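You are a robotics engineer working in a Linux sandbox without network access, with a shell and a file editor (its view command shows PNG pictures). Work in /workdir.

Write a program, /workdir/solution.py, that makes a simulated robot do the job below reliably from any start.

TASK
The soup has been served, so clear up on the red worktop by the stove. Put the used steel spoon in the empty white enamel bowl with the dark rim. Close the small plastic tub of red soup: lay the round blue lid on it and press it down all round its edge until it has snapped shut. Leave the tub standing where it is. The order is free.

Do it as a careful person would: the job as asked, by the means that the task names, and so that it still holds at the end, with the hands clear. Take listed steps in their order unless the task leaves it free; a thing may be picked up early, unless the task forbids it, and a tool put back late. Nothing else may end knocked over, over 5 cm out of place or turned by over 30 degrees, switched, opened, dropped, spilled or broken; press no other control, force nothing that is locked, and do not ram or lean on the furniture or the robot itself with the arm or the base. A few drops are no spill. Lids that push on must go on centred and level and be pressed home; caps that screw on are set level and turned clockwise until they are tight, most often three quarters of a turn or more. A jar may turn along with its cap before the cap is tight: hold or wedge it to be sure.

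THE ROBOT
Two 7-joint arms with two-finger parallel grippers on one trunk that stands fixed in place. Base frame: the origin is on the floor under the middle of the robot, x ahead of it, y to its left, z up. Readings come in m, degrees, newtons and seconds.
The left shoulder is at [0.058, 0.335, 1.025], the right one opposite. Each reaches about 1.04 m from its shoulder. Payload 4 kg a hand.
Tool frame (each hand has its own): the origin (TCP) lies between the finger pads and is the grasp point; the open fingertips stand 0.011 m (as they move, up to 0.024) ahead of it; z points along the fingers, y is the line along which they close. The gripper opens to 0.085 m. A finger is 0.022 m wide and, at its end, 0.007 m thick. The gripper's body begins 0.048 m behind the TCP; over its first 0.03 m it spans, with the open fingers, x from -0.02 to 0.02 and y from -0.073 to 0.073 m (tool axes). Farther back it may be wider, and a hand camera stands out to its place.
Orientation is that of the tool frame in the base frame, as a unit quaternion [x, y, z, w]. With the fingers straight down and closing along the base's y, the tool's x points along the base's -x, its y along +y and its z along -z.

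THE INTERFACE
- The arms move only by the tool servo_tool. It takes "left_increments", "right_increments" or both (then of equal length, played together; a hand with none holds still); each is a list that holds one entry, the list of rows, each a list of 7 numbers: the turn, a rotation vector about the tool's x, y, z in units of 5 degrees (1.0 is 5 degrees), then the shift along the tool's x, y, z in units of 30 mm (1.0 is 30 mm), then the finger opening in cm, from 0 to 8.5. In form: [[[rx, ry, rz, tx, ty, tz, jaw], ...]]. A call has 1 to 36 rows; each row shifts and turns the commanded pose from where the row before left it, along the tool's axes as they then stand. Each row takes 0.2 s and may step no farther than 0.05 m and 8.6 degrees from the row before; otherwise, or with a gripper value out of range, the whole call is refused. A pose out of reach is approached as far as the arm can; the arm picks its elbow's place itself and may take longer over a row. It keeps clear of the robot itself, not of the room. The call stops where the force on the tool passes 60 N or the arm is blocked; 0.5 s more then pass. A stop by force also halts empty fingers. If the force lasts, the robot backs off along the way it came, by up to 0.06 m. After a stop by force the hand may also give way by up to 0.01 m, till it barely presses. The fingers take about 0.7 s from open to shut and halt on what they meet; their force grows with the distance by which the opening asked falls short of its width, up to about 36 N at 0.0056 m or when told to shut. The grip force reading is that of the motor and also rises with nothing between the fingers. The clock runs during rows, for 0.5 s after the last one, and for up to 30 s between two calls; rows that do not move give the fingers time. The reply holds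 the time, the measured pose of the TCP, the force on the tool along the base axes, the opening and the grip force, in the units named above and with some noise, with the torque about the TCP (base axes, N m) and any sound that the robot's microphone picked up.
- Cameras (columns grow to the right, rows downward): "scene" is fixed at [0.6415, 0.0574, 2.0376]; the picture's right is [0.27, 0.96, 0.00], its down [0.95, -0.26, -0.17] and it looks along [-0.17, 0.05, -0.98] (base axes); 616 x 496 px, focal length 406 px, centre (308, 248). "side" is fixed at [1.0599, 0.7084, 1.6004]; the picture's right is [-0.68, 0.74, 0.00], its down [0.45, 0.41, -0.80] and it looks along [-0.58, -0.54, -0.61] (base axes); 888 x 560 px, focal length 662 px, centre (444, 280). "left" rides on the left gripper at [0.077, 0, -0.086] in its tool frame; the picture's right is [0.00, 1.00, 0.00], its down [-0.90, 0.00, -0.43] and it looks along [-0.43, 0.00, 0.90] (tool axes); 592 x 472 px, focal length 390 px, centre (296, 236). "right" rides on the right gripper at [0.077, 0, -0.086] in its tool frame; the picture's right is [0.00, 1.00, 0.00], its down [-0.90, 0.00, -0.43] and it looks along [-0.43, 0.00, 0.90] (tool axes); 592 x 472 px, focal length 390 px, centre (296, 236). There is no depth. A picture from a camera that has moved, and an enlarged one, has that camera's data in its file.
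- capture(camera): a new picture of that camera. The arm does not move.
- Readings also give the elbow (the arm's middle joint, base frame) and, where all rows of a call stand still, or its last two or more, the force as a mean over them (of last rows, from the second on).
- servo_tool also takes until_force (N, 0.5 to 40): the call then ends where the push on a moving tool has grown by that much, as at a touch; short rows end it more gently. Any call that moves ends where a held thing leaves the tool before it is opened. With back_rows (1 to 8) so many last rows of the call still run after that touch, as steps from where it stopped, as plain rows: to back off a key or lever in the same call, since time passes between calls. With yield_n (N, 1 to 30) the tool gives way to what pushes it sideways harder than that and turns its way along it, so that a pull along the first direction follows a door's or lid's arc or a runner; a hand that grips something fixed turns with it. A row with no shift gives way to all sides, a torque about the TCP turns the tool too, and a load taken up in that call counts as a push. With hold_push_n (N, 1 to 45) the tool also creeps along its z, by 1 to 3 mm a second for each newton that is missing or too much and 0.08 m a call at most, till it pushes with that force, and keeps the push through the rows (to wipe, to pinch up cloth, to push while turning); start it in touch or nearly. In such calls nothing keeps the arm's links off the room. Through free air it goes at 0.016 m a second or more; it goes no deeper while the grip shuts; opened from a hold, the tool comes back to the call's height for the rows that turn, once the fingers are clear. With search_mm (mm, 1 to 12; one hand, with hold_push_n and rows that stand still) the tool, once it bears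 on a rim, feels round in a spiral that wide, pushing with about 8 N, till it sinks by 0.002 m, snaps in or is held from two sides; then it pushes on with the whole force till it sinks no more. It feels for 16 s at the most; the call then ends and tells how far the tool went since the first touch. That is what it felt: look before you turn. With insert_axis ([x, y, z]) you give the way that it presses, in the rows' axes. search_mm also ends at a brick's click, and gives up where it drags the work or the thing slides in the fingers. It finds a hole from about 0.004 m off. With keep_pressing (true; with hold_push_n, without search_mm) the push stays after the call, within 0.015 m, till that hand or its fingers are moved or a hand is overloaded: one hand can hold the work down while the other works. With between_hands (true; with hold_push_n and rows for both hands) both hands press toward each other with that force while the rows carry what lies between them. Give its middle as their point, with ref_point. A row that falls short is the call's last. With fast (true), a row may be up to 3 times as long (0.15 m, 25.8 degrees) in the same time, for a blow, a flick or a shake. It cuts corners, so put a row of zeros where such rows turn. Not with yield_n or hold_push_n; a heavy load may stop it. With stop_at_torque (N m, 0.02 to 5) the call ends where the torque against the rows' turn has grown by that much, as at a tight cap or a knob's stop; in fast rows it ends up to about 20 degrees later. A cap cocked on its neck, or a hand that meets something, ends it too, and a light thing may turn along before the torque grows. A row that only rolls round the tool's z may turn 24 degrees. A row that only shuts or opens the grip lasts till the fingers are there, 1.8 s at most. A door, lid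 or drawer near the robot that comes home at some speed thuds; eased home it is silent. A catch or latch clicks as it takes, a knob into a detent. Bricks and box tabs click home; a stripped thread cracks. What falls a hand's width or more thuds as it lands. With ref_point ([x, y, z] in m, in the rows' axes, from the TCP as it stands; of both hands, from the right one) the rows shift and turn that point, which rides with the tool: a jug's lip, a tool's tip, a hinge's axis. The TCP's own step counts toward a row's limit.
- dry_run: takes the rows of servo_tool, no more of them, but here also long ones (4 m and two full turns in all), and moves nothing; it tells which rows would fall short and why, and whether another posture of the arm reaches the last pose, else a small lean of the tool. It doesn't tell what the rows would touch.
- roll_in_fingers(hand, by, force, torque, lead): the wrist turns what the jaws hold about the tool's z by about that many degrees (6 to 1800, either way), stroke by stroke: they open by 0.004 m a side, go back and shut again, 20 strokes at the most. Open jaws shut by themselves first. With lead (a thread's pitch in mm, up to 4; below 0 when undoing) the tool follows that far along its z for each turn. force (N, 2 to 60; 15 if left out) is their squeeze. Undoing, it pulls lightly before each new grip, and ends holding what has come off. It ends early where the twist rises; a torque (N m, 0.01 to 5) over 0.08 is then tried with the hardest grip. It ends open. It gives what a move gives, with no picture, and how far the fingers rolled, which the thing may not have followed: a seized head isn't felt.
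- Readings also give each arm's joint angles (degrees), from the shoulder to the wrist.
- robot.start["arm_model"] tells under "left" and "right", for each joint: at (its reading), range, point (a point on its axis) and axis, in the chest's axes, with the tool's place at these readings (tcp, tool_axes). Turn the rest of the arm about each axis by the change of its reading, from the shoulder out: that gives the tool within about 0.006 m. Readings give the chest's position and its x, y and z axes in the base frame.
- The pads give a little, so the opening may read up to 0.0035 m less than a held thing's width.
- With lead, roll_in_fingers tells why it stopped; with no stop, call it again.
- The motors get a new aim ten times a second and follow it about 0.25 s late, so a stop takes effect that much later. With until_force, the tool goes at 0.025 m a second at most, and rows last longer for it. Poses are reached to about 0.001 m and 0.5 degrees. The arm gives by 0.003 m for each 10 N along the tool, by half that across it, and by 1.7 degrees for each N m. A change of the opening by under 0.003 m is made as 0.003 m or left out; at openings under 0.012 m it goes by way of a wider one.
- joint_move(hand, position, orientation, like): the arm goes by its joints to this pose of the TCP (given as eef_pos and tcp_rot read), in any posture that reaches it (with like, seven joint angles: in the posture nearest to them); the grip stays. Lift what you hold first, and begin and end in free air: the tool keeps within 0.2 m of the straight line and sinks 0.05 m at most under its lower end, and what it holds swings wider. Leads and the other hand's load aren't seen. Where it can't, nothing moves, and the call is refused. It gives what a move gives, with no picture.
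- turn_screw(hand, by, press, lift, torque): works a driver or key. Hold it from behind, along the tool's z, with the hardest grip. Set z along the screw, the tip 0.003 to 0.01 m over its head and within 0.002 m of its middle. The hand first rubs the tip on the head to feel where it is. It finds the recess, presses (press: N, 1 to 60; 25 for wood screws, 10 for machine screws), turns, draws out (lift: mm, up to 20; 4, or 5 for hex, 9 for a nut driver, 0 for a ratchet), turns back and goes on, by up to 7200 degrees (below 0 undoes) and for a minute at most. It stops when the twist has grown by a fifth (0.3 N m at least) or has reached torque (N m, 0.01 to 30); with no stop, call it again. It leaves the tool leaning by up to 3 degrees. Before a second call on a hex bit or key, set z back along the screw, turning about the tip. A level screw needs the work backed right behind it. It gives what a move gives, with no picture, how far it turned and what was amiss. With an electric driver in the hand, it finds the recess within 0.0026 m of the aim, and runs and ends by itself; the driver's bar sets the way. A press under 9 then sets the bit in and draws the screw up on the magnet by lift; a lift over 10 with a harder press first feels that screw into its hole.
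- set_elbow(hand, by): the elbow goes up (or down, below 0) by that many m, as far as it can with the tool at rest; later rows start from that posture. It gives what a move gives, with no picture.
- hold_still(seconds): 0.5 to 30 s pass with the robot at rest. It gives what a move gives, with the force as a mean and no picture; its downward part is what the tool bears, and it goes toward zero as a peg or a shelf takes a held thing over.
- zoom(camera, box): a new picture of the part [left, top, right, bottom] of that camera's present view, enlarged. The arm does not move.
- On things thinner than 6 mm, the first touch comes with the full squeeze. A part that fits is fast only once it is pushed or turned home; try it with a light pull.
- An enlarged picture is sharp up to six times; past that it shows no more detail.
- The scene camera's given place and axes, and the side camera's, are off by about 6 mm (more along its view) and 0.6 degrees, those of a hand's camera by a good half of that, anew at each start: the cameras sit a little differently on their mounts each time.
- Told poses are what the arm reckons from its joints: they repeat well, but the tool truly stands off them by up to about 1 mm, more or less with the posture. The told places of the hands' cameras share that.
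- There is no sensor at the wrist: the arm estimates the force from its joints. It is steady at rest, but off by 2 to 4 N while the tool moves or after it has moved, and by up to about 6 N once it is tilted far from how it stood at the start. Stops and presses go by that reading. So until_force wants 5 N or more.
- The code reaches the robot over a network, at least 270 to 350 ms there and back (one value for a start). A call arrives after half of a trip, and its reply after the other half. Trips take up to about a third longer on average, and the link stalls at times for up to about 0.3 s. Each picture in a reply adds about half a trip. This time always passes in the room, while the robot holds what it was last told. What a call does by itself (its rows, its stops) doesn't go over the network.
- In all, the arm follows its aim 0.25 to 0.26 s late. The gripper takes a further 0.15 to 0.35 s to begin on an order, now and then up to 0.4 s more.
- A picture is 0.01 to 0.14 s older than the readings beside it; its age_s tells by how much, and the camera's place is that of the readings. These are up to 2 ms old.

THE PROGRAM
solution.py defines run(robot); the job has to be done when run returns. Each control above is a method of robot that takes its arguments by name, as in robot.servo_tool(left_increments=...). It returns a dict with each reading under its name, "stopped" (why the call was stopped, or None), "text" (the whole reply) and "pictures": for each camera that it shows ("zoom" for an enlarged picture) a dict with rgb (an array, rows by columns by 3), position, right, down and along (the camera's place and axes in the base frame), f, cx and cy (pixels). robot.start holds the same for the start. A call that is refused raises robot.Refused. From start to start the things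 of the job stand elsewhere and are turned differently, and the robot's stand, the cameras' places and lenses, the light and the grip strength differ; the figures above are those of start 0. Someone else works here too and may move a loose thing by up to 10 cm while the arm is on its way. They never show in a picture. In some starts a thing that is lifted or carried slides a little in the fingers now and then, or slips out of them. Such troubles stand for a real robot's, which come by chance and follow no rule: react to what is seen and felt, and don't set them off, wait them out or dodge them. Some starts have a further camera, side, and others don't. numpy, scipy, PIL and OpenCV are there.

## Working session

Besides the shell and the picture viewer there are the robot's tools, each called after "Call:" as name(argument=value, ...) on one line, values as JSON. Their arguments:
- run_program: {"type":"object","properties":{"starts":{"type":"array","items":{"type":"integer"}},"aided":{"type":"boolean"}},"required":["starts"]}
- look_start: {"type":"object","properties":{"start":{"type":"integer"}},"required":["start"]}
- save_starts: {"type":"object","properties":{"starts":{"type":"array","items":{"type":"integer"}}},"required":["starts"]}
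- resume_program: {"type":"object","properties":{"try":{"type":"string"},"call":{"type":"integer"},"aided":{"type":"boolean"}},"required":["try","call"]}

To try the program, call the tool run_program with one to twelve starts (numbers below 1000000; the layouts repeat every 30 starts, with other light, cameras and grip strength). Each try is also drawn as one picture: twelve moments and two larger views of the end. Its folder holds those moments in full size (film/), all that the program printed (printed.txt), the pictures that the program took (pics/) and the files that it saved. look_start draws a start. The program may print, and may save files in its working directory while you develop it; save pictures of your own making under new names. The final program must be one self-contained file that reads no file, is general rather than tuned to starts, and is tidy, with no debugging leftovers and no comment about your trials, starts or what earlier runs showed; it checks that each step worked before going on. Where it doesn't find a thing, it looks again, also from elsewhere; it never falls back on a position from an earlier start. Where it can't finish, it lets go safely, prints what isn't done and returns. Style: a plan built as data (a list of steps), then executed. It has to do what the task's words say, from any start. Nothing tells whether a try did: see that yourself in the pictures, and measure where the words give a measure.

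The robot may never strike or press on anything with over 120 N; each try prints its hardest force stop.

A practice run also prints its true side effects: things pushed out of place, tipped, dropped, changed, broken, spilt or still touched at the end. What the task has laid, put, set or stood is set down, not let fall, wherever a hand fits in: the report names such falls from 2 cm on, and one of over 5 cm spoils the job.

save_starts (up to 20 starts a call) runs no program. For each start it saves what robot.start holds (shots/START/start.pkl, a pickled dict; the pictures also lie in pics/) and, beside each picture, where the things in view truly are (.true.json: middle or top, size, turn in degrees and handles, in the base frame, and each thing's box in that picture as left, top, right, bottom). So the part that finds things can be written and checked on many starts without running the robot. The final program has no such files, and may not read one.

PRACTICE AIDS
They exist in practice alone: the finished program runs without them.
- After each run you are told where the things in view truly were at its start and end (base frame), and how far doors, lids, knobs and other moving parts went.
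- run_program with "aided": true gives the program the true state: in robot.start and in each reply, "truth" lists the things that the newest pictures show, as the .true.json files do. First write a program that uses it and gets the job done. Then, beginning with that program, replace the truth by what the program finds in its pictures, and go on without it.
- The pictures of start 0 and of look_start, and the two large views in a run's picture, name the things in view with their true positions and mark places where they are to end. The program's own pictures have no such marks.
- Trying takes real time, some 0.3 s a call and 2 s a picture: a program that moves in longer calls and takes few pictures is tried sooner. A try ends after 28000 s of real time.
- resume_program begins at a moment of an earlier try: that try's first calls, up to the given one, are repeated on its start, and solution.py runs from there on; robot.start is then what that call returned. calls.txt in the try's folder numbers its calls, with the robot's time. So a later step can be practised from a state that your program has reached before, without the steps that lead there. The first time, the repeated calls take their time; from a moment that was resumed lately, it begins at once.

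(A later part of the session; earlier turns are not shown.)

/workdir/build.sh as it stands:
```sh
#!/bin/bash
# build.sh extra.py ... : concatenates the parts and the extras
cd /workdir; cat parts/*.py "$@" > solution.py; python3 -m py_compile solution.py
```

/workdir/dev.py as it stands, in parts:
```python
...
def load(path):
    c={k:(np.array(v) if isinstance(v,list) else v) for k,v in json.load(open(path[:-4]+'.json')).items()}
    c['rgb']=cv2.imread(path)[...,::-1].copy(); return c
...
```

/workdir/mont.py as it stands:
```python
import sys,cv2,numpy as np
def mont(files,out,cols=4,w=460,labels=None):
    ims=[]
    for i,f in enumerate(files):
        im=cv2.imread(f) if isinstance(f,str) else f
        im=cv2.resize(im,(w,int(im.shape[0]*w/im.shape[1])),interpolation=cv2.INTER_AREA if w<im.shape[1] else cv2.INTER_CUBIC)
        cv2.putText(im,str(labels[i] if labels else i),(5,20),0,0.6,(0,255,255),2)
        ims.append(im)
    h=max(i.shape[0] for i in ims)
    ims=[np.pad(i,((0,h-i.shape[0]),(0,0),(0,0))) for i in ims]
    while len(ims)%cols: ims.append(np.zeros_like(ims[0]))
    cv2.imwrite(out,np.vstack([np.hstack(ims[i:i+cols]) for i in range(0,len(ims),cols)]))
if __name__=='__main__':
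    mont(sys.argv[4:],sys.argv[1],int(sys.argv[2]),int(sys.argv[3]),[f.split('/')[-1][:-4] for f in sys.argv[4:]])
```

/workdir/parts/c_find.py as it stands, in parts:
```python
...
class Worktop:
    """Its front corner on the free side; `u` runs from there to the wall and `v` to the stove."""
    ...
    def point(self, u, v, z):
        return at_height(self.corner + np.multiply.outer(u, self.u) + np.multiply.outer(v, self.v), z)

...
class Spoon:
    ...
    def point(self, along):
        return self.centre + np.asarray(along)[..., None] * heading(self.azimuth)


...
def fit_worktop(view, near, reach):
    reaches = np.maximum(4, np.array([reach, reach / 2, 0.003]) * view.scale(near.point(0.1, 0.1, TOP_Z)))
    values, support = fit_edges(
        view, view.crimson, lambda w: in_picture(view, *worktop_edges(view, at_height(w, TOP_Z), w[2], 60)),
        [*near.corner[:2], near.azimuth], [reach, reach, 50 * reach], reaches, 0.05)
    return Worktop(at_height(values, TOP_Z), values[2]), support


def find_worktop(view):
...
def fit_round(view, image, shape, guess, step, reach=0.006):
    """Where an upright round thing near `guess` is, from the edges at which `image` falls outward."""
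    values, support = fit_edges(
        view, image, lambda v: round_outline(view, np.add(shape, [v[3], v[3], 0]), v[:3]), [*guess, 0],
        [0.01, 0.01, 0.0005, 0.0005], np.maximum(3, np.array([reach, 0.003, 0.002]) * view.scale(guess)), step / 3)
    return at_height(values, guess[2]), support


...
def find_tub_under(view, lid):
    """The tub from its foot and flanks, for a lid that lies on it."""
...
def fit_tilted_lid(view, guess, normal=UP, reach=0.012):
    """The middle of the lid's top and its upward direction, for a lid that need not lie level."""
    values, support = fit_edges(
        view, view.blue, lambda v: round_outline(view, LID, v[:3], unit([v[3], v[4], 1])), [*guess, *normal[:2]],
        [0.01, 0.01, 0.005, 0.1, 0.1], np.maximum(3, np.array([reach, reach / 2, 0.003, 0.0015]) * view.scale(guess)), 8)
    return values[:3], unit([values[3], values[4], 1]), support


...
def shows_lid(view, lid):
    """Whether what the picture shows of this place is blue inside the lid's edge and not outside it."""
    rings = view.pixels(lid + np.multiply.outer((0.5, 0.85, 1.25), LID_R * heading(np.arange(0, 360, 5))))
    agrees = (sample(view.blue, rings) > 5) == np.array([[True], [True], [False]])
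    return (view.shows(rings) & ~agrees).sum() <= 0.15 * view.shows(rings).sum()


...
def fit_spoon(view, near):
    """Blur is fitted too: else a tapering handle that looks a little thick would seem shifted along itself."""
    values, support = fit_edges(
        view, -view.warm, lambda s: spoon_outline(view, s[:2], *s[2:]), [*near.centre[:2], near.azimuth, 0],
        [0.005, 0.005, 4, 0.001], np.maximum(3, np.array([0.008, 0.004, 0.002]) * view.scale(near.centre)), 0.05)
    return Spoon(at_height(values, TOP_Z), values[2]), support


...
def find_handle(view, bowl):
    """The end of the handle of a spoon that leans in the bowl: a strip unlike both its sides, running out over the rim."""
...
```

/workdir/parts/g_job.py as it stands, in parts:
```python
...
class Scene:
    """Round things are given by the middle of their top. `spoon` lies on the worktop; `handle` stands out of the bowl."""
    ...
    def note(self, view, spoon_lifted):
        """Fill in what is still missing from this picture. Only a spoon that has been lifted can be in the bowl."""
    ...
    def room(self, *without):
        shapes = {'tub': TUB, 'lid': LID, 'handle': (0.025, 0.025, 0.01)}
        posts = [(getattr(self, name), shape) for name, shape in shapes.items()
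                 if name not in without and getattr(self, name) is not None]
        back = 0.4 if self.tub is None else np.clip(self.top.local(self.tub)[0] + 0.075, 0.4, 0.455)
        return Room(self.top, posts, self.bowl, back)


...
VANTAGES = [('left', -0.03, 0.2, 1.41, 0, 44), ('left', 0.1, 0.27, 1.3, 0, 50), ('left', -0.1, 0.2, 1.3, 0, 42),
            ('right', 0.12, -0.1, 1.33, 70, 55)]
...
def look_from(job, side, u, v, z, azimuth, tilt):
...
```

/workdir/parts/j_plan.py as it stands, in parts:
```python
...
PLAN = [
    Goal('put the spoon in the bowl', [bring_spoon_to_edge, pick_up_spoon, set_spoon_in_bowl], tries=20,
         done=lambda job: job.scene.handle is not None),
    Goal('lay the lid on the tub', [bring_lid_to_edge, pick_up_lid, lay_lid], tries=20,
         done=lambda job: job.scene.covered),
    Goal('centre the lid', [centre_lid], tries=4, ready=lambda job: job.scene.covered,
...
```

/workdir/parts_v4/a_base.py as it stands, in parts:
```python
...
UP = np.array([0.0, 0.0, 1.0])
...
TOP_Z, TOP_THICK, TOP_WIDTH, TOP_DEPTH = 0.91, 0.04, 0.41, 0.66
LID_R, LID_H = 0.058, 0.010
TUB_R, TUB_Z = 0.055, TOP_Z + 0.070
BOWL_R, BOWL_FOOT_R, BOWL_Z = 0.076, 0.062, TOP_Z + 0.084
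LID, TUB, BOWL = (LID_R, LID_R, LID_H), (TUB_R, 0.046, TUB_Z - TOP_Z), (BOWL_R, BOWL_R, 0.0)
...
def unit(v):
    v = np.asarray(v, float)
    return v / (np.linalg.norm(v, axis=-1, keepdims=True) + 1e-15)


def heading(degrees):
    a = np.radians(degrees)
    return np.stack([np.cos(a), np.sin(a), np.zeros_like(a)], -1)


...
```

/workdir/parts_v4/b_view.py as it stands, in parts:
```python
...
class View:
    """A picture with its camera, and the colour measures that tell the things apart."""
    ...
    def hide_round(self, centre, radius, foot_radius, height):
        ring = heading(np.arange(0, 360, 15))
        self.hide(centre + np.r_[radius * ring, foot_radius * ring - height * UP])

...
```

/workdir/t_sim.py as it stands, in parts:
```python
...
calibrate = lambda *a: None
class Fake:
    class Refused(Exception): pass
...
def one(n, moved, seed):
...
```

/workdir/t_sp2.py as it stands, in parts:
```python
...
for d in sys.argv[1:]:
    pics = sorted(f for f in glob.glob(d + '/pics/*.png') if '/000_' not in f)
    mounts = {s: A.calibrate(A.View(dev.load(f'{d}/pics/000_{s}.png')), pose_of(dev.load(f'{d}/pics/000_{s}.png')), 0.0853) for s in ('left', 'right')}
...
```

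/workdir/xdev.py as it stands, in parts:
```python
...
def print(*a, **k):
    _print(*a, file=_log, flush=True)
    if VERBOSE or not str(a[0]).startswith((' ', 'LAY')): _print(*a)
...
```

```bash
cd /workdir; python3 mont.py tmp/m193.png 3 590 runs/061_start193/pics/{042,053,065}_left.png; sed -n 1,200p runs/061_start193/log.txt | grep -n "#3[0-9]\|#4[0-7]\|fit_round\|find_bowl" | head -40 | cut -c1-230
```

```text
7:    fit_round -> ([ 0.8781 -0.0189  0.994 ], 0.933)
8:    find_bowl -> [ 0.8781 -0.0189  0.994 ]
10:    fit_round -> ([ 0.5581 -0.0749  0.92  ], 1.000)
14:    fit_round -> ([ 0.6947 -0.2075  0.98  ], 0.825)
47:    fit_round -> ([ 0.8776 -0.0201  0.994 ], 0.789)
48:    find_bowl -> [ 0.8776 -0.0201  0.994 ]
50:    fit_round -> ([ 0.8767 -0.0668  0.92  ], 0.156)
51:    fit_round -> ([ 0.911 -0.239  0.92 ], 0.156)
52:    fit_round -> ([ 0.9448 -0.0717  0.92  ], 0.167)
53:    fit_round -> ([ 0.5598 -0.0728  0.92  ], 0.000)
55:    fit_round -> ([ 0.6957 -0.2081  0.98  ], 1.000)
61:    fit_round -> ([ 0.5583 -0.0746  0.92  ], 1.000)
69:  #30 capture left 
71:  #31 servo_tool l t=82 [0.5748, 0.1748, 0.9104] F [-0.5, 1.2, 1.3] gap 0.0248 G 0.2 [-30  64 -18 119  79 -75  95]
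72:  #32 servo_tool l t=83 [0.5746, 0.1753, 0.9119] F [-1.1, 1.7, 2.1] gap 0.0248 G 0.1 [-30  64 -18 119  79 -75  95]
73:  #33 servo_tool l t=85 [0.5933, 0.1455, 0.9118] F [-1.7, 1.3, 0.4] gap 0.0248 G 0.1 [-27  64 -20 117  74 -73  95]
74:  #34 servo_tool l t=87 [0.5932, 0.1459, 0.9116] F [-1.7, 1.2, 0.4] gap 0.0028 G 18.1 [-27  64 -20 117  74 -73  95]
75:  #35 servo_tool l t=88 [0.5933, 0.1458, 0.9308] F [-0.6, 0.4, -0.4] gap 0.0028 G 17.5 [-27  62 -21 118  74 -72  93]
76:  #36 servo_tool l t=91 [0.5938, 0.146, 1.0463] F [-0.4, 0.1, -0.2] gap 0.0028 G 18.3 [-30  44 -25 120  74 -68  78]
77:  #37 servo_tool l t=95 [0.7728, -0.0196, 1.1346] F [1.8, 0.0, -0.7] gap 0.0032 G 18.3 [56 44 47 55 -8 43 61]
78:  #38 capture left 
79:    fit_round -> ([ 0.8777 -0.0182  0.994 ], 0.856)
80:  #39 servo_tool l t=100 [0.7726, -0.0187, 1.0449] F [1.1, -1.0, -0.5] gap 0.0032 G 18.2 [58 48 46 66 -8 30 58]
81:  #40 servo_tool l t=103 [0.7731, -0.0181, 1.0265] F [0.7, 0.1, 1.5] gap 0.0032 G 18.3 [58 49 46 69 -8 27 58]
82:  #41 servo_tool l t=104 [0.7729, -0.0183, 1.0251] F [1.4, -0.2, 0.2] gap 0.02 G 0.0 [58 49 46 69 -8 26 58]
83:  #42 servo_tool l t=106 [0.7576, -0.0183, 1.0387] F [0.5, -0.1, -0.6] gap 0.02 G 0.1 [60 47 47 71 -7 27 57]
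84:  #43 servo_tool l t=108 [0.7335, -0.0178, 1.0563] F [1.1, 0.3, -1.3] gap 0.02 G 0.0 [64 44 49 74 -5 28 56]
85:  #44 servo_tool l t=110 [0.6854, 0.0294, 1.1603] F [1.5, 0.8, -1.7] gap 0.02 G 0.1 [69 31 54 77 -1 36 60]
86:  #45 joint_move l t=113 [0.7371, 0.059, 1.1861] F [-0.4, -0.9, 0.1] gap 0.02 G 0.1 [ 20  29  17  63 -45  53  52]
87:  #46 servo_tool l t=115 [0.7371, 0.059, 1.1856] F [-0.3, -1.0, 0.2] gap 0.0851 G 0.0 [ 20  29  17  63 -45  53  52]
88:  #47 capture left 
90:    fit_round -> ([ 0.8882 -0.0181  0.994 ], 0.800)
91:    find_bowl -> [ 0.8882 -0.0181  0.994 ]
94:    fit_round -> ([ 0.8898 -0.0647  0.92  ], 0.156)
95:    fit_round -> ([ 0.9111 -0.2394  0.92  ], 0.167)
96:    fit_round -> ([ 0.9571 -0.07    0.92  ], 0.167)
97:    fit_round -> ([ 0.682  -0.1432  0.92  ], 0.082)
99:    fit_round -> ([ 0.6959 -0.2082  0.98  ], 1.000)
104:    fit_round -> ([ 0.5582 -0.0749  0.92  ], 1.000)
115:    fit_round -> ([ 0.5586 -0.0759  0.92  ], 0.508)
```

View /workdir/tmp/m193.png

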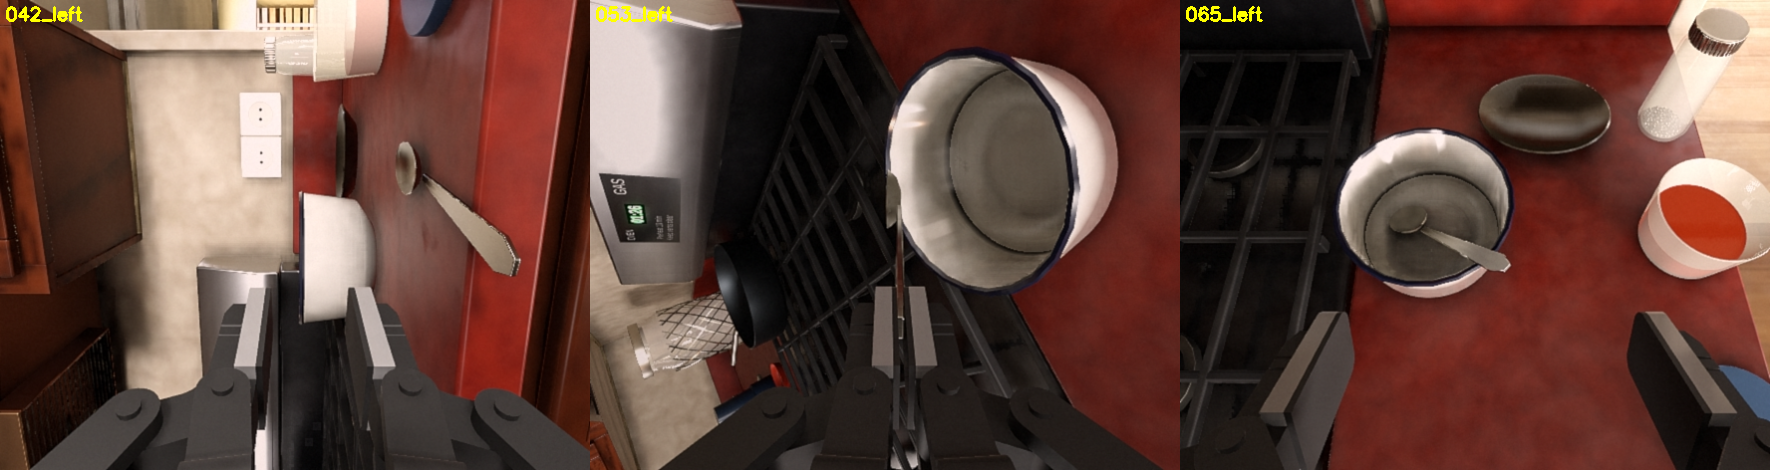

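```bash
cd /workdir; cat > t_over.py <<'EOF'
import re, glob, os, json, sys
import numpy as np, cv2
# the picture over the bowl in each try: left camera, fingers shut on the spoon
out=[]
for d in sorted(glob.glob('runs/06[01]_*')+glob.glob('runs/05[6-9]_*')):
    if not os.path.exists(d+'/log.txt'): continue
    L=open(d+'/log.txt').read().splitlines()
    caps=[(i,l) for i,l in enumerate(L) if ' capture ' in l]
    pics=sorted(p for p in glob.glob(d+'/pics/*.png') if not os.path.basename(p).startswith('000'))
    if len(pics)!=len(caps): print(d,len(pics),len(caps)); continue
    for (i,l),p in zip(caps,pics):
        m=re.search(r'gap (\S+) G (\S+)',L[i-1])
        if 'left' in l and m and 0.002<float(m[1])<0.005 and float(m[2])>8:
            out.append((d,p,m[1]))
print(len(out))
ims=[]
for d,p,g in out:
    im=cv2.imread(p); h,w=im.shape[:2]
    c=im[int(h*0.2):int(h*0.75), w//2-45:w//2+45].copy()
    c=cv2.resize(c,(90,260))
    cv2.putText(c,d[5:8]+'_'+d.split('start')[1],(1,12),0,0.42,(0,255,255),1); cv2.putText(c,g,(1,26),0,0.42,(0,255,255),1)
    ims.append(c)
while len(ims)%20: ims.append(np.zeros_like(ims[0]))
cv2.imwrite('tmp/over.png',np.vstack([np.hstack(ims[i:i+20]) for i in range(0,len(ims),20)]))
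EOF
python3 t_over.py
```

```text
34
```

View /workdir/tmp/over.png

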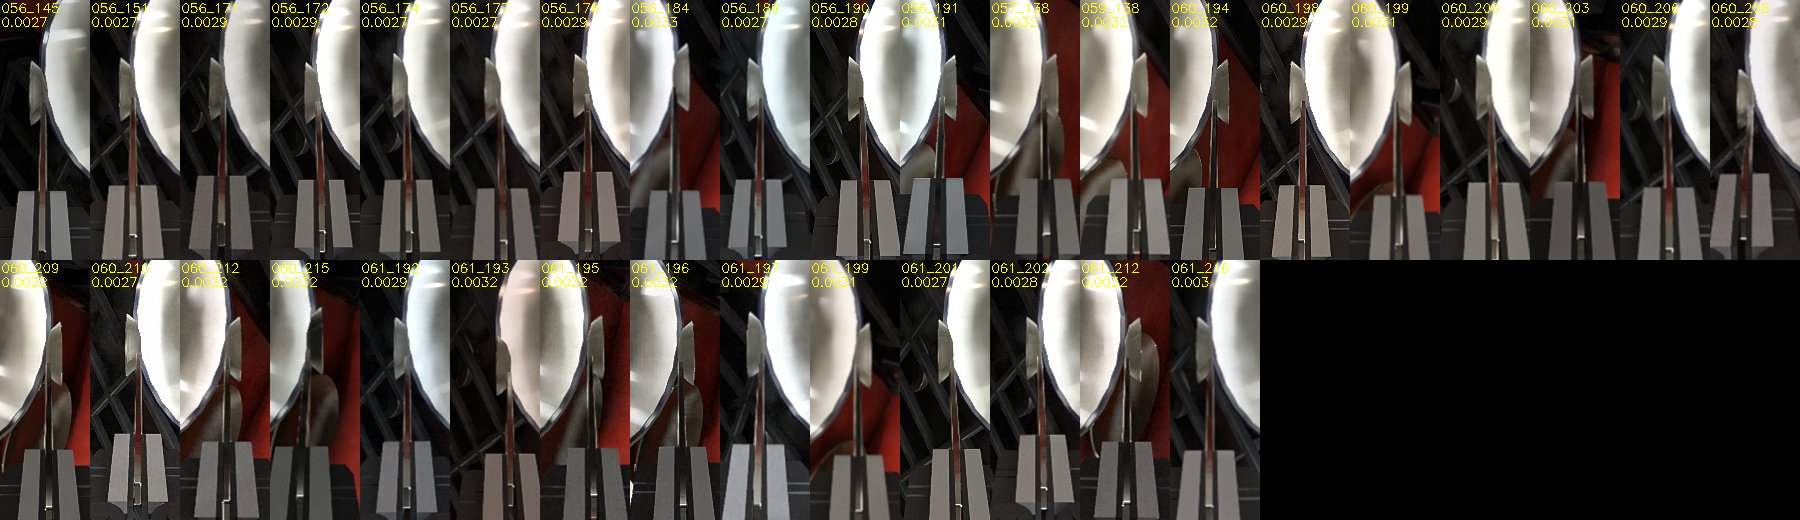

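```bash
cd /workdir; cat > tmp/z.py <<'EOF'
import cv2, numpy as np, glob
a=cv2.imread('runs/061_start193/pics/053_left.png')
import re
def over(d):
    L=open(d+'/log.txt').read().splitlines()
    caps=[(i,l) for i,l in enumerate(L) if ' capture ' in l]
    pics=sorted(p for p in glob.glob(d+'/pics/*.png') if not p.split('/')[-1].startswith('000'))
    for (i,l),p in zip(caps,pics):
        m=re.search(r'gap (\S+) G (\S+)',L[i-1])
        if 'left' in l and m and 0.002<float(m[1])<0.005 and float(m[2])>8: return p
ims=[]
for d in ('runs/061_start193','runs/061_start192','runs/060_start208'):
    im=cv2.imread(over(d)); h,w=im.shape[:2]
    c=im[120:400, w//2-60:w//2+60]
    c=np.clip(255*(c/255.)**0.6,0,255).astype(np.uint8)
    ims.append(cv2.resize(c,None,fx=3.5,fy=3.5,interpolation=cv2.INTER_CUBIC))
cv2.imwrite('tmp/z.png',np.hstack(ims))
EOF
python3 tmp/z.py; ls runs/061_start193/film; sed -n 30,50p runs/061_start193/calls.txt | cut -c1-160
```

```text
00_0s.png
01_21s.png
02_39s.png
03_65s.png
04_88s.png
05_106s.png
06_137s.png
07_162s.png
08_214s.png
09_271s.png
10_328s.png
11_396s.png
30 79.3 s capture
31 81.6 s servo_tool
32 82.7 s servo_tool
33 85.3 s servo_tool
34 87.0 s servo_tool
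35 88.2 s servo_tool
36 90.7 s servo_tool
37 94.6 s servo_tool
38 94.9 s capture
39 99.8 s servo_tool
40 102.9 s servo_tool
41 104.3 s servo_tool
42 106.0 s servo_tool
43 107.7 s servo_tool
44 109.8 s servo_tool
45 113.1 s joint_move
46 114.9 s servo_tool
47 115.3 s capture
48 119.4 s joint_move
49 119.7 s capture
50 124.1 s joint_move
```

View /workdir/tmp/z.png

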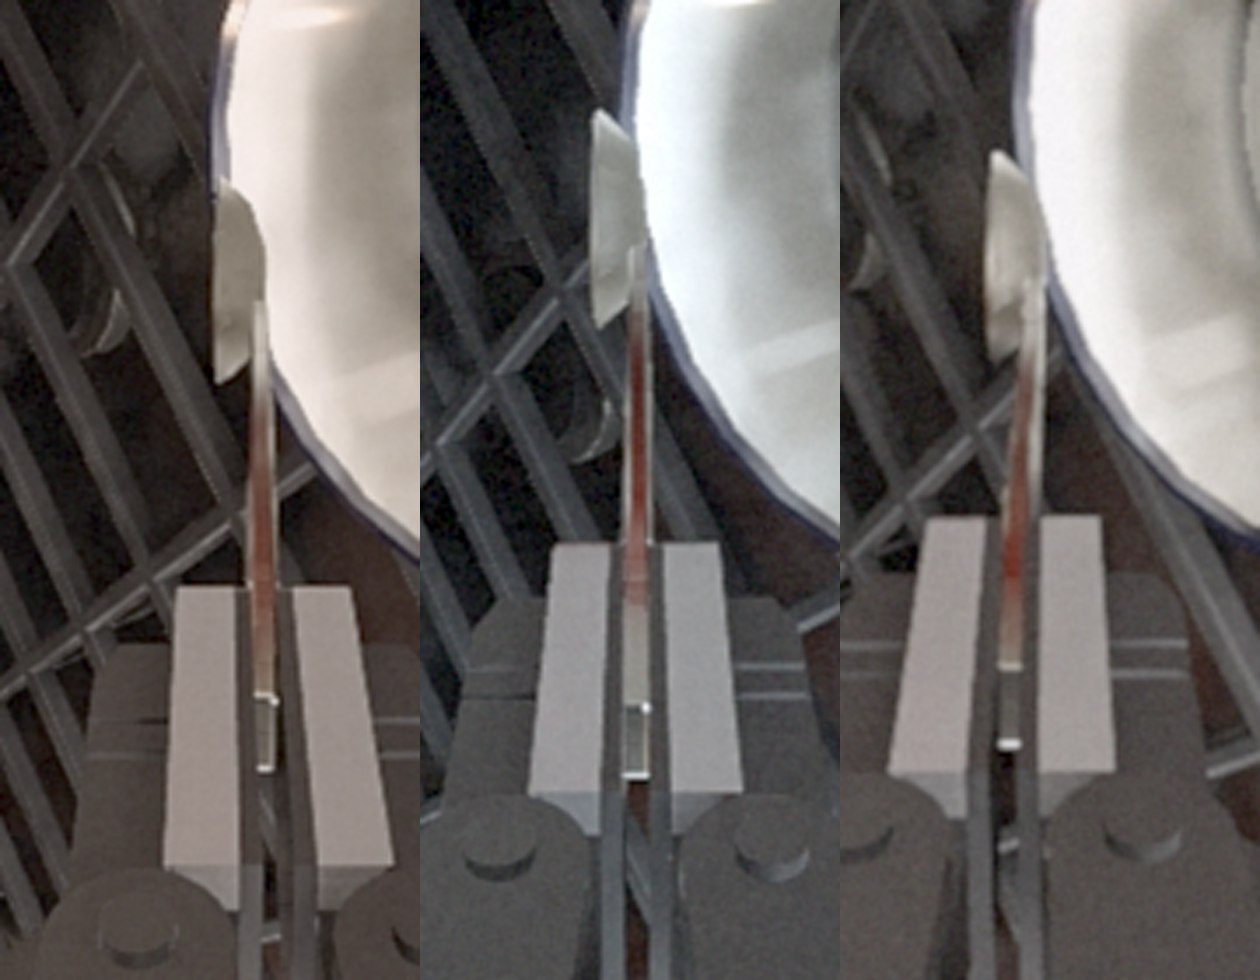

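```bash
cd /workdir; cat t_sim.py | head -120; cat par.sh; python3 -c "import scipy, numpy, cv2; print(scipy.__version__, numpy.__version__, cv2.__version__)"
```

```text
"""Planning-only simulation: kinematic robot, true scene instead of vision."""
import sys, time, pickle, copy, io, contextlib
exec(''.join(open(f).read() for f in sorted(__import__('glob').glob('parts/*.py'))))
import dev
np.set_printoptions(suppress=True, precision=3, linewidth=200)
L = pickle.load(open('tmp/layouts.pkl', 'rb'))
calibrate = lambda *a: None
class Fake:
    class Refused(Exception): pass
    def __init__(s, n):
        s.start = dev.start(n); s.r = {k: v for k, v in s.start.items() if k.startswith(('left_', 'right_'))}
        s.ch = {h: Chain(s.start['arm_model'][h], np.array(s.start['chest position']), np.array(s.start['chest axes'])) for h in ('left', 'right')}
        s.aim = {h: (np.array(s.r[h + '_eef_pos']), Rotation.from_quat(s.r[h + '_tcp_rot']).as_matrix()) for h in s.ch}
        s.width = 0; s.n = 0; s.jm = 0
    def reply(s, h, q, pose):
        s.n += 1; s.aim[h] = pose
        s.r.update({h + '_joint angles': q, h + '_eef_pos': pose[0], h + '_tcp_rot': Rotation.from_matrix(pose[1]).as_quat()})
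        return dict(s.r, stopped=None, text='heard: snap' if s.snap else '')
    snap = False
    def servo_tool(s, left_increments=None, right_increments=None, **o):
        h = 'left' if left_increments else 'right'; p, R = s.aim[h]; q = np.array(s.r[h + '_joint angles'])
        for row in (left_increments or right_increments)[0]:
            if o.get('until_force', 0) >= 12 and (p + 0.02 * R[:, 2])[2] < 0.98: s.r[h + '_finger_gap'] = row[6] / 100; return dict(s.reply(h, q, (p, R)), stopped='as much as was asked')
            assert np.linalg.norm(row[:3]) * 5 <= 8.6 and np.linalg.norm(row[3:6]) * 0.03 <= 0.05 and 0 <= row[6] <= 8.5, row
            p = p + R @ np.array(row[3:6]) * 0.03; R = R @ Rotation.from_rotvec(np.radians(5 * np.array(row[:3]))).as_matrix()
            qq, ok = s.ch[h].solve(q[None], (p[None], R[None]), 4); q = qq[0]
            rng = s.ch[h].range
            if not ok[0] or (q < rng[:, 0]).any() or (q > rng[:, 1]).any(): print('!! unreachable', h, p, q, ok)
            room = Room(W.top, [], None, 0.45)
            if p[2] > 0.95 and not room.is_clear(s.ch[h].balls(q[None], row[6] / 100) - [0, 0, 0, 0.005])[0]: print('!! collision', h, p, q)
        s.r[h + '_finger_gap'] = max(row[6] / 100, s.width)
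        return s.reply(h, q, (p, R))
    def joint_move(s, hand, position, like, orientation):
        pose = np.array(position), Rotation.from_quat(orientation).as_matrix(); s.jm += 1
        q = s.ch[hand].solve(np.array([like]), (pose[0][None], pose[1][None]), 5)[0][0]
        return s.reply(hand, q, pose)
    def capture(s, **k): return None
exec(open('t_sim_hooks.py').read())
def displace(W, name, rng):
    for _ in range(1000):
        d = rng.uniform(0.04, 0.1) * heading(rng.uniform(0, 360))
        sp = Spoon(W.spoon.centre + d * (name == 'spoon'), W.spoon.azimuth + (name == 'spoon') * rng.uniform(-25, 25))
        P = {k: getattr(W, k) + d * (name == k) for k in ('lid', 'tub', 'bowl')}; Rr = dict(lid=0.058, tub=0.055, bowl=0.076)
        pts = sp.point(np.linspace(-0.09, 0.09, 10)); l = W.top.local(pts)
        ok = l[:, :2].min() > 0.01 and l[:, 1].max() < 0.39 and l[:, 0].max() < 0.42
        for k in P:
            l = W.top.local(P[k]); ok &= apart(pts, P[k]).min() > Rr[k] + 0.022
            if k == name: ok &= l[:2].min() > Rr[k] * 0.8 and l[1] < 0.41 - Rr[k] and l[0] < 0.45 - Rr[k]
            for j in P: ok &= j == k or apart(P[j], P[k]) > Rr[j] + Rr[k] + 0.01
        if ok:
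            W.spoon = sp
            for k in P: setattr(W, k, P[k])
            return
def one(n, moved, seed):
    global W, ROBOT
    l = L[n]; W = Scene(Worktop(l['corner'], -45.), l['bowl'], l['tub'], l['lid'], Spoon(*l['spoon']), lid_up=UP)
    if moved != 'none': displace(W, moved, np.random.default_rng(seed * 100 + n))
    if 'EDGE' in __import__('os').environ: W.lid = W.top.point(min(0.17, W.top.local(W.tub)[0] - 0.14), float(__import__('os').environ['EDGE']), W.lid[2])
    if ONLY == 'lid': W.spoon, W.handle = None, W.bowl + [-0.103, 0, 0.025]
    desc = 'spoon %s %s lid %s tub %s bowl %s' % (W.spoon and W.top.local(W.spoon.centre)[:2], W.spoon and round(W.spoon.azimuth), *(W.top.local(x)[:2] for x in (W.lid, W.tub, W.bowl)))
    ROBOT = Fake(n); out = io.StringIO(); t = time.time(); NOTES.clear()
    with contextlib.redirect_stdout(out): run(ROBOT)
    lines = [x for x in out.getvalue().splitlines() if not x.startswith(('Now', 'Done', '  ', 'LAY', 'SEAT'))]
    print(n, moved, seed, '%.0fs' % (time.time() - t), 'jm', ROBOT.jm, *NOTES, ('\n   ' + desc + '\n   ' + '\n   '.join(list(dict.fromkeys(x[:110] for x in lines))[:5])) if lines else '', flush=True)
if __name__ == '__main__':
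    ONLY, moved, seed = sys.argv[1], sys.argv[2], int(sys.argv[3])
    if ONLY == 'spoon': del PLAN[1:]
    for n in (list(map(int, sys.argv[4:])) or range(30)): one(n, moved, seed)
#!/bin/bash
export OMP_NUM_THREADS=1 OPENBLAS_NUM_THREADS=1
S=${4:-t_sim.py}
(python3 $S $1 $2 $3 $(seq 0 2 29) > tmp/a.txt 2>&1 & python3 $S $1 $2 $3 $(seq 1 2 29) > tmp/b.txt 2>&1; wait); cat tmp/a.txt tmp/b.txt | grep -v "NOT DONE" | awk '/!!/{if(++n>1)next} !/!!/{n=0} {print}' | cut -c1-330
1.16.1 2.3.5 4.12.0
```

```bash
cd /workdir; cat t_sim_hooks.py | head -60; sed -n 1,40p dev.py
```

```text
NOTES = []
Arm.look = lambda self: None
locate_worktop = lambda job: W.top
def survey(job):
    job.scene.top = W.top
    look_from(job, *VANTAGES[0]); job.scene = copy.deepcopy(W)
look_at_spoon = lambda job: job.scene.spoon
def look_at_lid(job, most=0): W.lid = job.scene.lid
TOUCH = {}
def touch_down(arm, pose, press):
    arm.move(pose); return pose[0][2]
_withdraw = Arm.withdraw
def withdraw(self, top): TOUCH['end'] = self.aim; _withdraw(self, top)
Arm.withdraw = withdraw
def after(name):
    def deco(g):
        f = globals()[name]
        def h(job, *a): return g(f, job, *a)
        globals()[name] = h
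        for goal in PLAN: goal.steps[:] = [h if s is f else s for s in goal.steps]
    return deco
_ps = plan_slide
def plan_slide(job, pinched):
    t = time.time(); r = _ps(job, pinched); TOUCH['plan'] = r; ROBOT.width = handle_width(r[3][0]) * r[3][2] if r else 0; NOTES.append('(%.0fs)' % (time.time() - t)); return r
@after('slide_spoon')
def _(f, job):
    f(job); ROBOT.width = 0; side, _, _, (along, axes, pinched), (shift, twist, lead) = TOUCH['plan']
    k = 1 if pinched else 0.5; W.spoon = Spoon(W.spoon.point(along) + shift + along * (heading(W.spoon.azimuth + twist) - heading(W.spoon.azimuth)) - along * heading(W.spoon.azimuth + k * twist), W.spoon.azimuth + k * twist)
    NOTES.append('%s%s[tilt %.0f tw %.0f ld %.1f -> v %.2f sk %.0f]' % (side[0], 'pinch' if pinched else 'PRESS', np.degrees(np.arccos(min(1, -axes[2, 2]))), twist, lead, W.top.local(W.spoon.centre)[1], wrap(W.spoon.azimuth + 45)))
@after('pick_up_spoon')
def _(f, job):
    ROBOT.width = 0.003; f(job)
@after('set_spoon_in_bowl')
def _(f, job):
    f(job); ROBOT.width = 0
    W.spoon, W.handle = None, W.bowl - 0.103 * heading(job.way[1]) + 0.025 * UP; NOTES.append('roll %d az %d' % job.way[:2])
@after('slide_lid')
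def _(f, job): f(job); NOTES.append('slide(%.2f %.2f)' % tuple(W.top.local(W.lid)[:2]))
@after('pick_up_lid')
def _(f, job): ROBOT.width = 0.0097; f(job)
View0 = type('V', (), dict(pale=0)); Arm.look = lambda self: View0
shows_lid = shows_bowl = lambda *a: True
fit_tilted_lid = lambda view, guess, *a, **k: (guess, UP, 1); fit_round = lambda view, image, shape, guess, *a: (guess, 1)
@after('lay_lid')
def _(f, job):
    _sj = job.arm.set_jaws
    def sj(o): ROBOT.width = 0; _sj(o)
    job.arm.set_jaws = sj
    f(job); del job.arm.set_jaws; a = np.random.uniform(-90, 0); W.lid = W.tub + 0.008 * UP + 0.004 * heading(a); W.lid_up = unit(UP + 0.07 * heading(a)); NOTES.append('off%.0f' % a)
@after('centre_lid')
def _(f, job):
    f(job); W.lid = W.tub + 0.005 * UP; W.lid_up = UP; ROBOT.snap = True
import numpy as np, cv2, pickle, json, glob
from lib0 import *
from mont import mont
def load(path):
    c={k:(np.array(v) if isinstance(v,list) else v) for k,v in json.load(open(path[:-4]+'.json')).items()}
    c['rgb']=cv2.imread(path)[...,::-1].copy(); return c
def start(s): return pickle.load(open(f'shots/{s}/start.pkl','rb'))
def truth(s):
    T={}
    for k in (s%30,s%30+30,s):
        for f in glob.glob(f'shots/{k}/pics/*.true.json'):
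            for t in json.load(open(f))['things']: T[t['name']]=t
    return T
def back(c,uv,z):
    uv=np.asarray(uv,float)
    d=c['along']+((uv[...,:1]-c['cx'])*c['right']+(uv[...,1:]-c['cy'])*c['down'])/c['f']
    return c['position']+d*((z-c['position'][2])/d[...,2:])
def rect(c,z=0.91,x=(0.35,1.25),y=(-0.55,0.4),res=0.002):
    X,Y=np.meshgrid(np.arange(x[1],x[0],-res),np.arange(y[1],y[0],-res),indexing='ij')
    uv=proj(c,np.stack([X,Y,np.full_like(X,z)],-1)).astype(np.float32)
    return cv2.remap(c['rgb'],uv[...,0]-.5,uv[...,1]-.5,cv2.INTER_LINEAR)
def grid(c,P,e1,e2,r1,r2,g,px=0.00025):
    a=np.arange(r1[0],r1[1],px); b=np.arange(r2[1],r2[0],-px); A,Bz=np.meshgrid(a,b)
    uv=proj(c,P+A[...,None]*e1+Bz[...,None]*e2).astype(np.float32)-.5
    im=cv2.remap(c['rgb'],uv[...,0],uv[...,1],cv2.INTER_LINEAR)[...,::-1].copy(); im=(255*(im/255.)**0.7).astype(np.uint8)
    for t in np.arange(-1,1,g):
        x=int(round((t-r1[0])/px)); y=int(round((r2[1]-t)/px)); col=(0,255,255) if abs(t)<1e-6 else (0,160,0)
        cv2.line(im,(x,0),(x,len(b)),col,1); cv2.line(im,(0,y),(len(a),y),col,1); cv2.putText(im,'%d'%round(t*1000),(0,y),0,0.4,(255,255,255)); cv2.putText(im,'%d'%round(t*1000),(x,len(b)-4),0,0.4,(255,255,255))
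    return im
```

```bash
cd /workdir; cat > t_fuzz.py <<'EOF'
"""Random faults and wild scenes: the program must never raise."""
import traceback
src = open('t_sim.py').read().split("if __name__")[0]
exec(src)
for g in PLAN: g.tries = 3
rng = None
_st, _jm = Fake.servo_tool, Fake.joint_move
def st(s, **k):
    if rng.random() < P: raise s.Refused('no')
    r = _st(s, **k)
    if rng.random() < P: r['stopped'] = 'blocked'
    if rng.random() < P: r['stopped'] = 'as much as was asked'
    return r
def jm(s, **k):
    if rng.random() < 5 * P: raise s.Refused('no')
    r = _jm(s, **k)
    if rng.random() < P: r['stopped'] = 'blocked'
    return r
Fake.servo_tool, Fake.joint_move = st, jm
def survey(job):
    job.scene.top = W.top
    with contextlib.suppress(Trouble): look_from(job, *VANTAGES[job.first_vantage])
    job.scene = copy.deepcopy(W)
    for k in ('bowl', 'tub', 'lid', 'spoon'):
        if rng.random() < 0.12: setattr(job.scene, k, None)
    if job.scene.lid is None: job.scene.lid_up = None
    if job.scene.bowl is None: job.scene.handle = None
def displace(W, name, r):
    def at(z): return W.top.point(rng.uniform(-0.02, 0.55), rng.uniform(-0.02, 0.43), z)
    if rng.random() < 0.6: W.spoon = Spoon(at(TOP_Z), rng.uniform(-180, 180))
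    if rng.random() < 0.3: W.bowl = at(BOWL_Z)
    if rng.random() < 0.3: W.tub = at(TUB_Z)
    if rng.random() < 0.4: W.lid = at(TOP_Z + LID_H)
    elif rng.random() < 0.4: W.lid = W.tub + 0.008 * UP + rng.uniform(0, 0.05) * heading(rng.uniform(0, 360)); W.lid_up = unit(UP + rng.uniform(0, 0.3) * heading(rng.uniform(0, 360)))
ONLY = 'both'
import os, sys
for seed in range(int(sys.argv[1]), int(sys.argv[2])):
    rng = np.random.default_rng(seed); P = rng.choice([0, 0.005, 0.02])
    try:
        with contextlib.redirect_stdout(io.StringIO()): one(seed % 30, 'x', seed)
    except Exception:
        print('seed', seed, ''.join(traceback.format_exc().splitlines(True)[-9:]), flush=True)
print('end')
EOF
export OMP_NUM_THREADS=1 OPENBLAS_NUM_THREADS=1
(timeout 520 python3 t_fuzz.py 0 40 > tmp/a.txt 2>&1 & timeout 520 python3 t_fuzz.py 40 80 > tmp/b.txt 2>&1; wait); cat tmp/a.txt tmp/b.txt | cut -c1-200 | head -120
```

```text
end
end
```

```bash
cd /workdir; cat > t_fuzz2.py <<'EOF'
"""Wrong and empty pictures: vision must never raise; and no slides at all."""
import traceback, glob, pickle, warnings, types, time
exec(''.join(open(f).read() for f in sorted(glob.glob('parts/*.py'))))
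import dev
L = pickle.load(open('tmp/layouts.pkl', 'rb'))
pics = sorted(glob.glob('runs/06*/pics/*.png')); rng = np.random.default_rng(1)
t0 = time.time(); n = 0
while time.time() - t0 < 240:
    n += 1
    p = dev.load(pics[rng.integers(len(pics))]); kind = rng.integers(6)
    if kind == 0: p['rgb'] = 0 * p['rgb']
    if kind == 1: p['rgb'] = rng.integers(0, 256, p['rgb'].shape).astype(np.uint8)
    if kind == 2: p['rgb'] = dev.load(pics[rng.integers(len(pics))])['rgb']
    if kind == 3: p['rgb'] = p['rgb'][..., ::-1]
    l = L[rng.integers(30)]; top = Worktop(l['corner'], -45.)
    try:
        v = View(p); s = Scene(top); s.note(v, True); s.complete, s.covered, s.centred; s.room()
        if n % 4 == 0: find_worktop(v)
        fit_worktop(v, top, 0.03); fit_spoon(v, Spoon(*l['spoon'])); fit_round(v, v.blue, LID, l['lid'], 60); fit_tilted_lid(v, l['tub'])
        shows_lid(v, l['lid']); find_handle(v, l['bowl']); find_tub_under(v, l['tub'] + 0.005 * UP); v.hide_round(l['bowl'], *TUB)
        calibrate(v, (v.place + 0.1 * v.axes[:, 2], v.axes), 0.085)
    except Exception:
        print(kind, ''.join(traceback.format_exc().splitlines(True)[-7:]))
print(n, 'pictures')
EOF
cat > t_fuzz3.py <<'EOF'
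exec(open('t_sim.py').read().split("if __name__")[0])
_ss = spoon_slides
def spoon_slides(job): return [x[:0] for x in _ss(job)]
ONLY='both'; PLAN[0].tries = 2
one(0, 'none', 0)
EOF
export OMP_NUM_THREADS=1 OPENBLAS_NUM_THREADS=1
(python3 t_fuzz2.py > tmp/a.txt 2>&1 & python3 t_fuzz3.py > tmp/b.txt 2>&1; wait); cat tmp/a.txt tmp/b.txt | cut -c1-200 | head -80
```

```text
222 pictures
0 none 0 9s jm 18 (1s) (1s) (1s) (1s) slide(0.08 0.02) off-28 
   spoon [0.055 0.323] 73 lid [0.085 0.055] tub [0.275 0.103] bowl [0.214 0.283]
   That did not work: neither arm can slide the spoon.
   NOT DONE: put the spoon in the bowl.
```

```bash
cd /workdir; ./build.sh xdev.py
```

```text
(no output)
```

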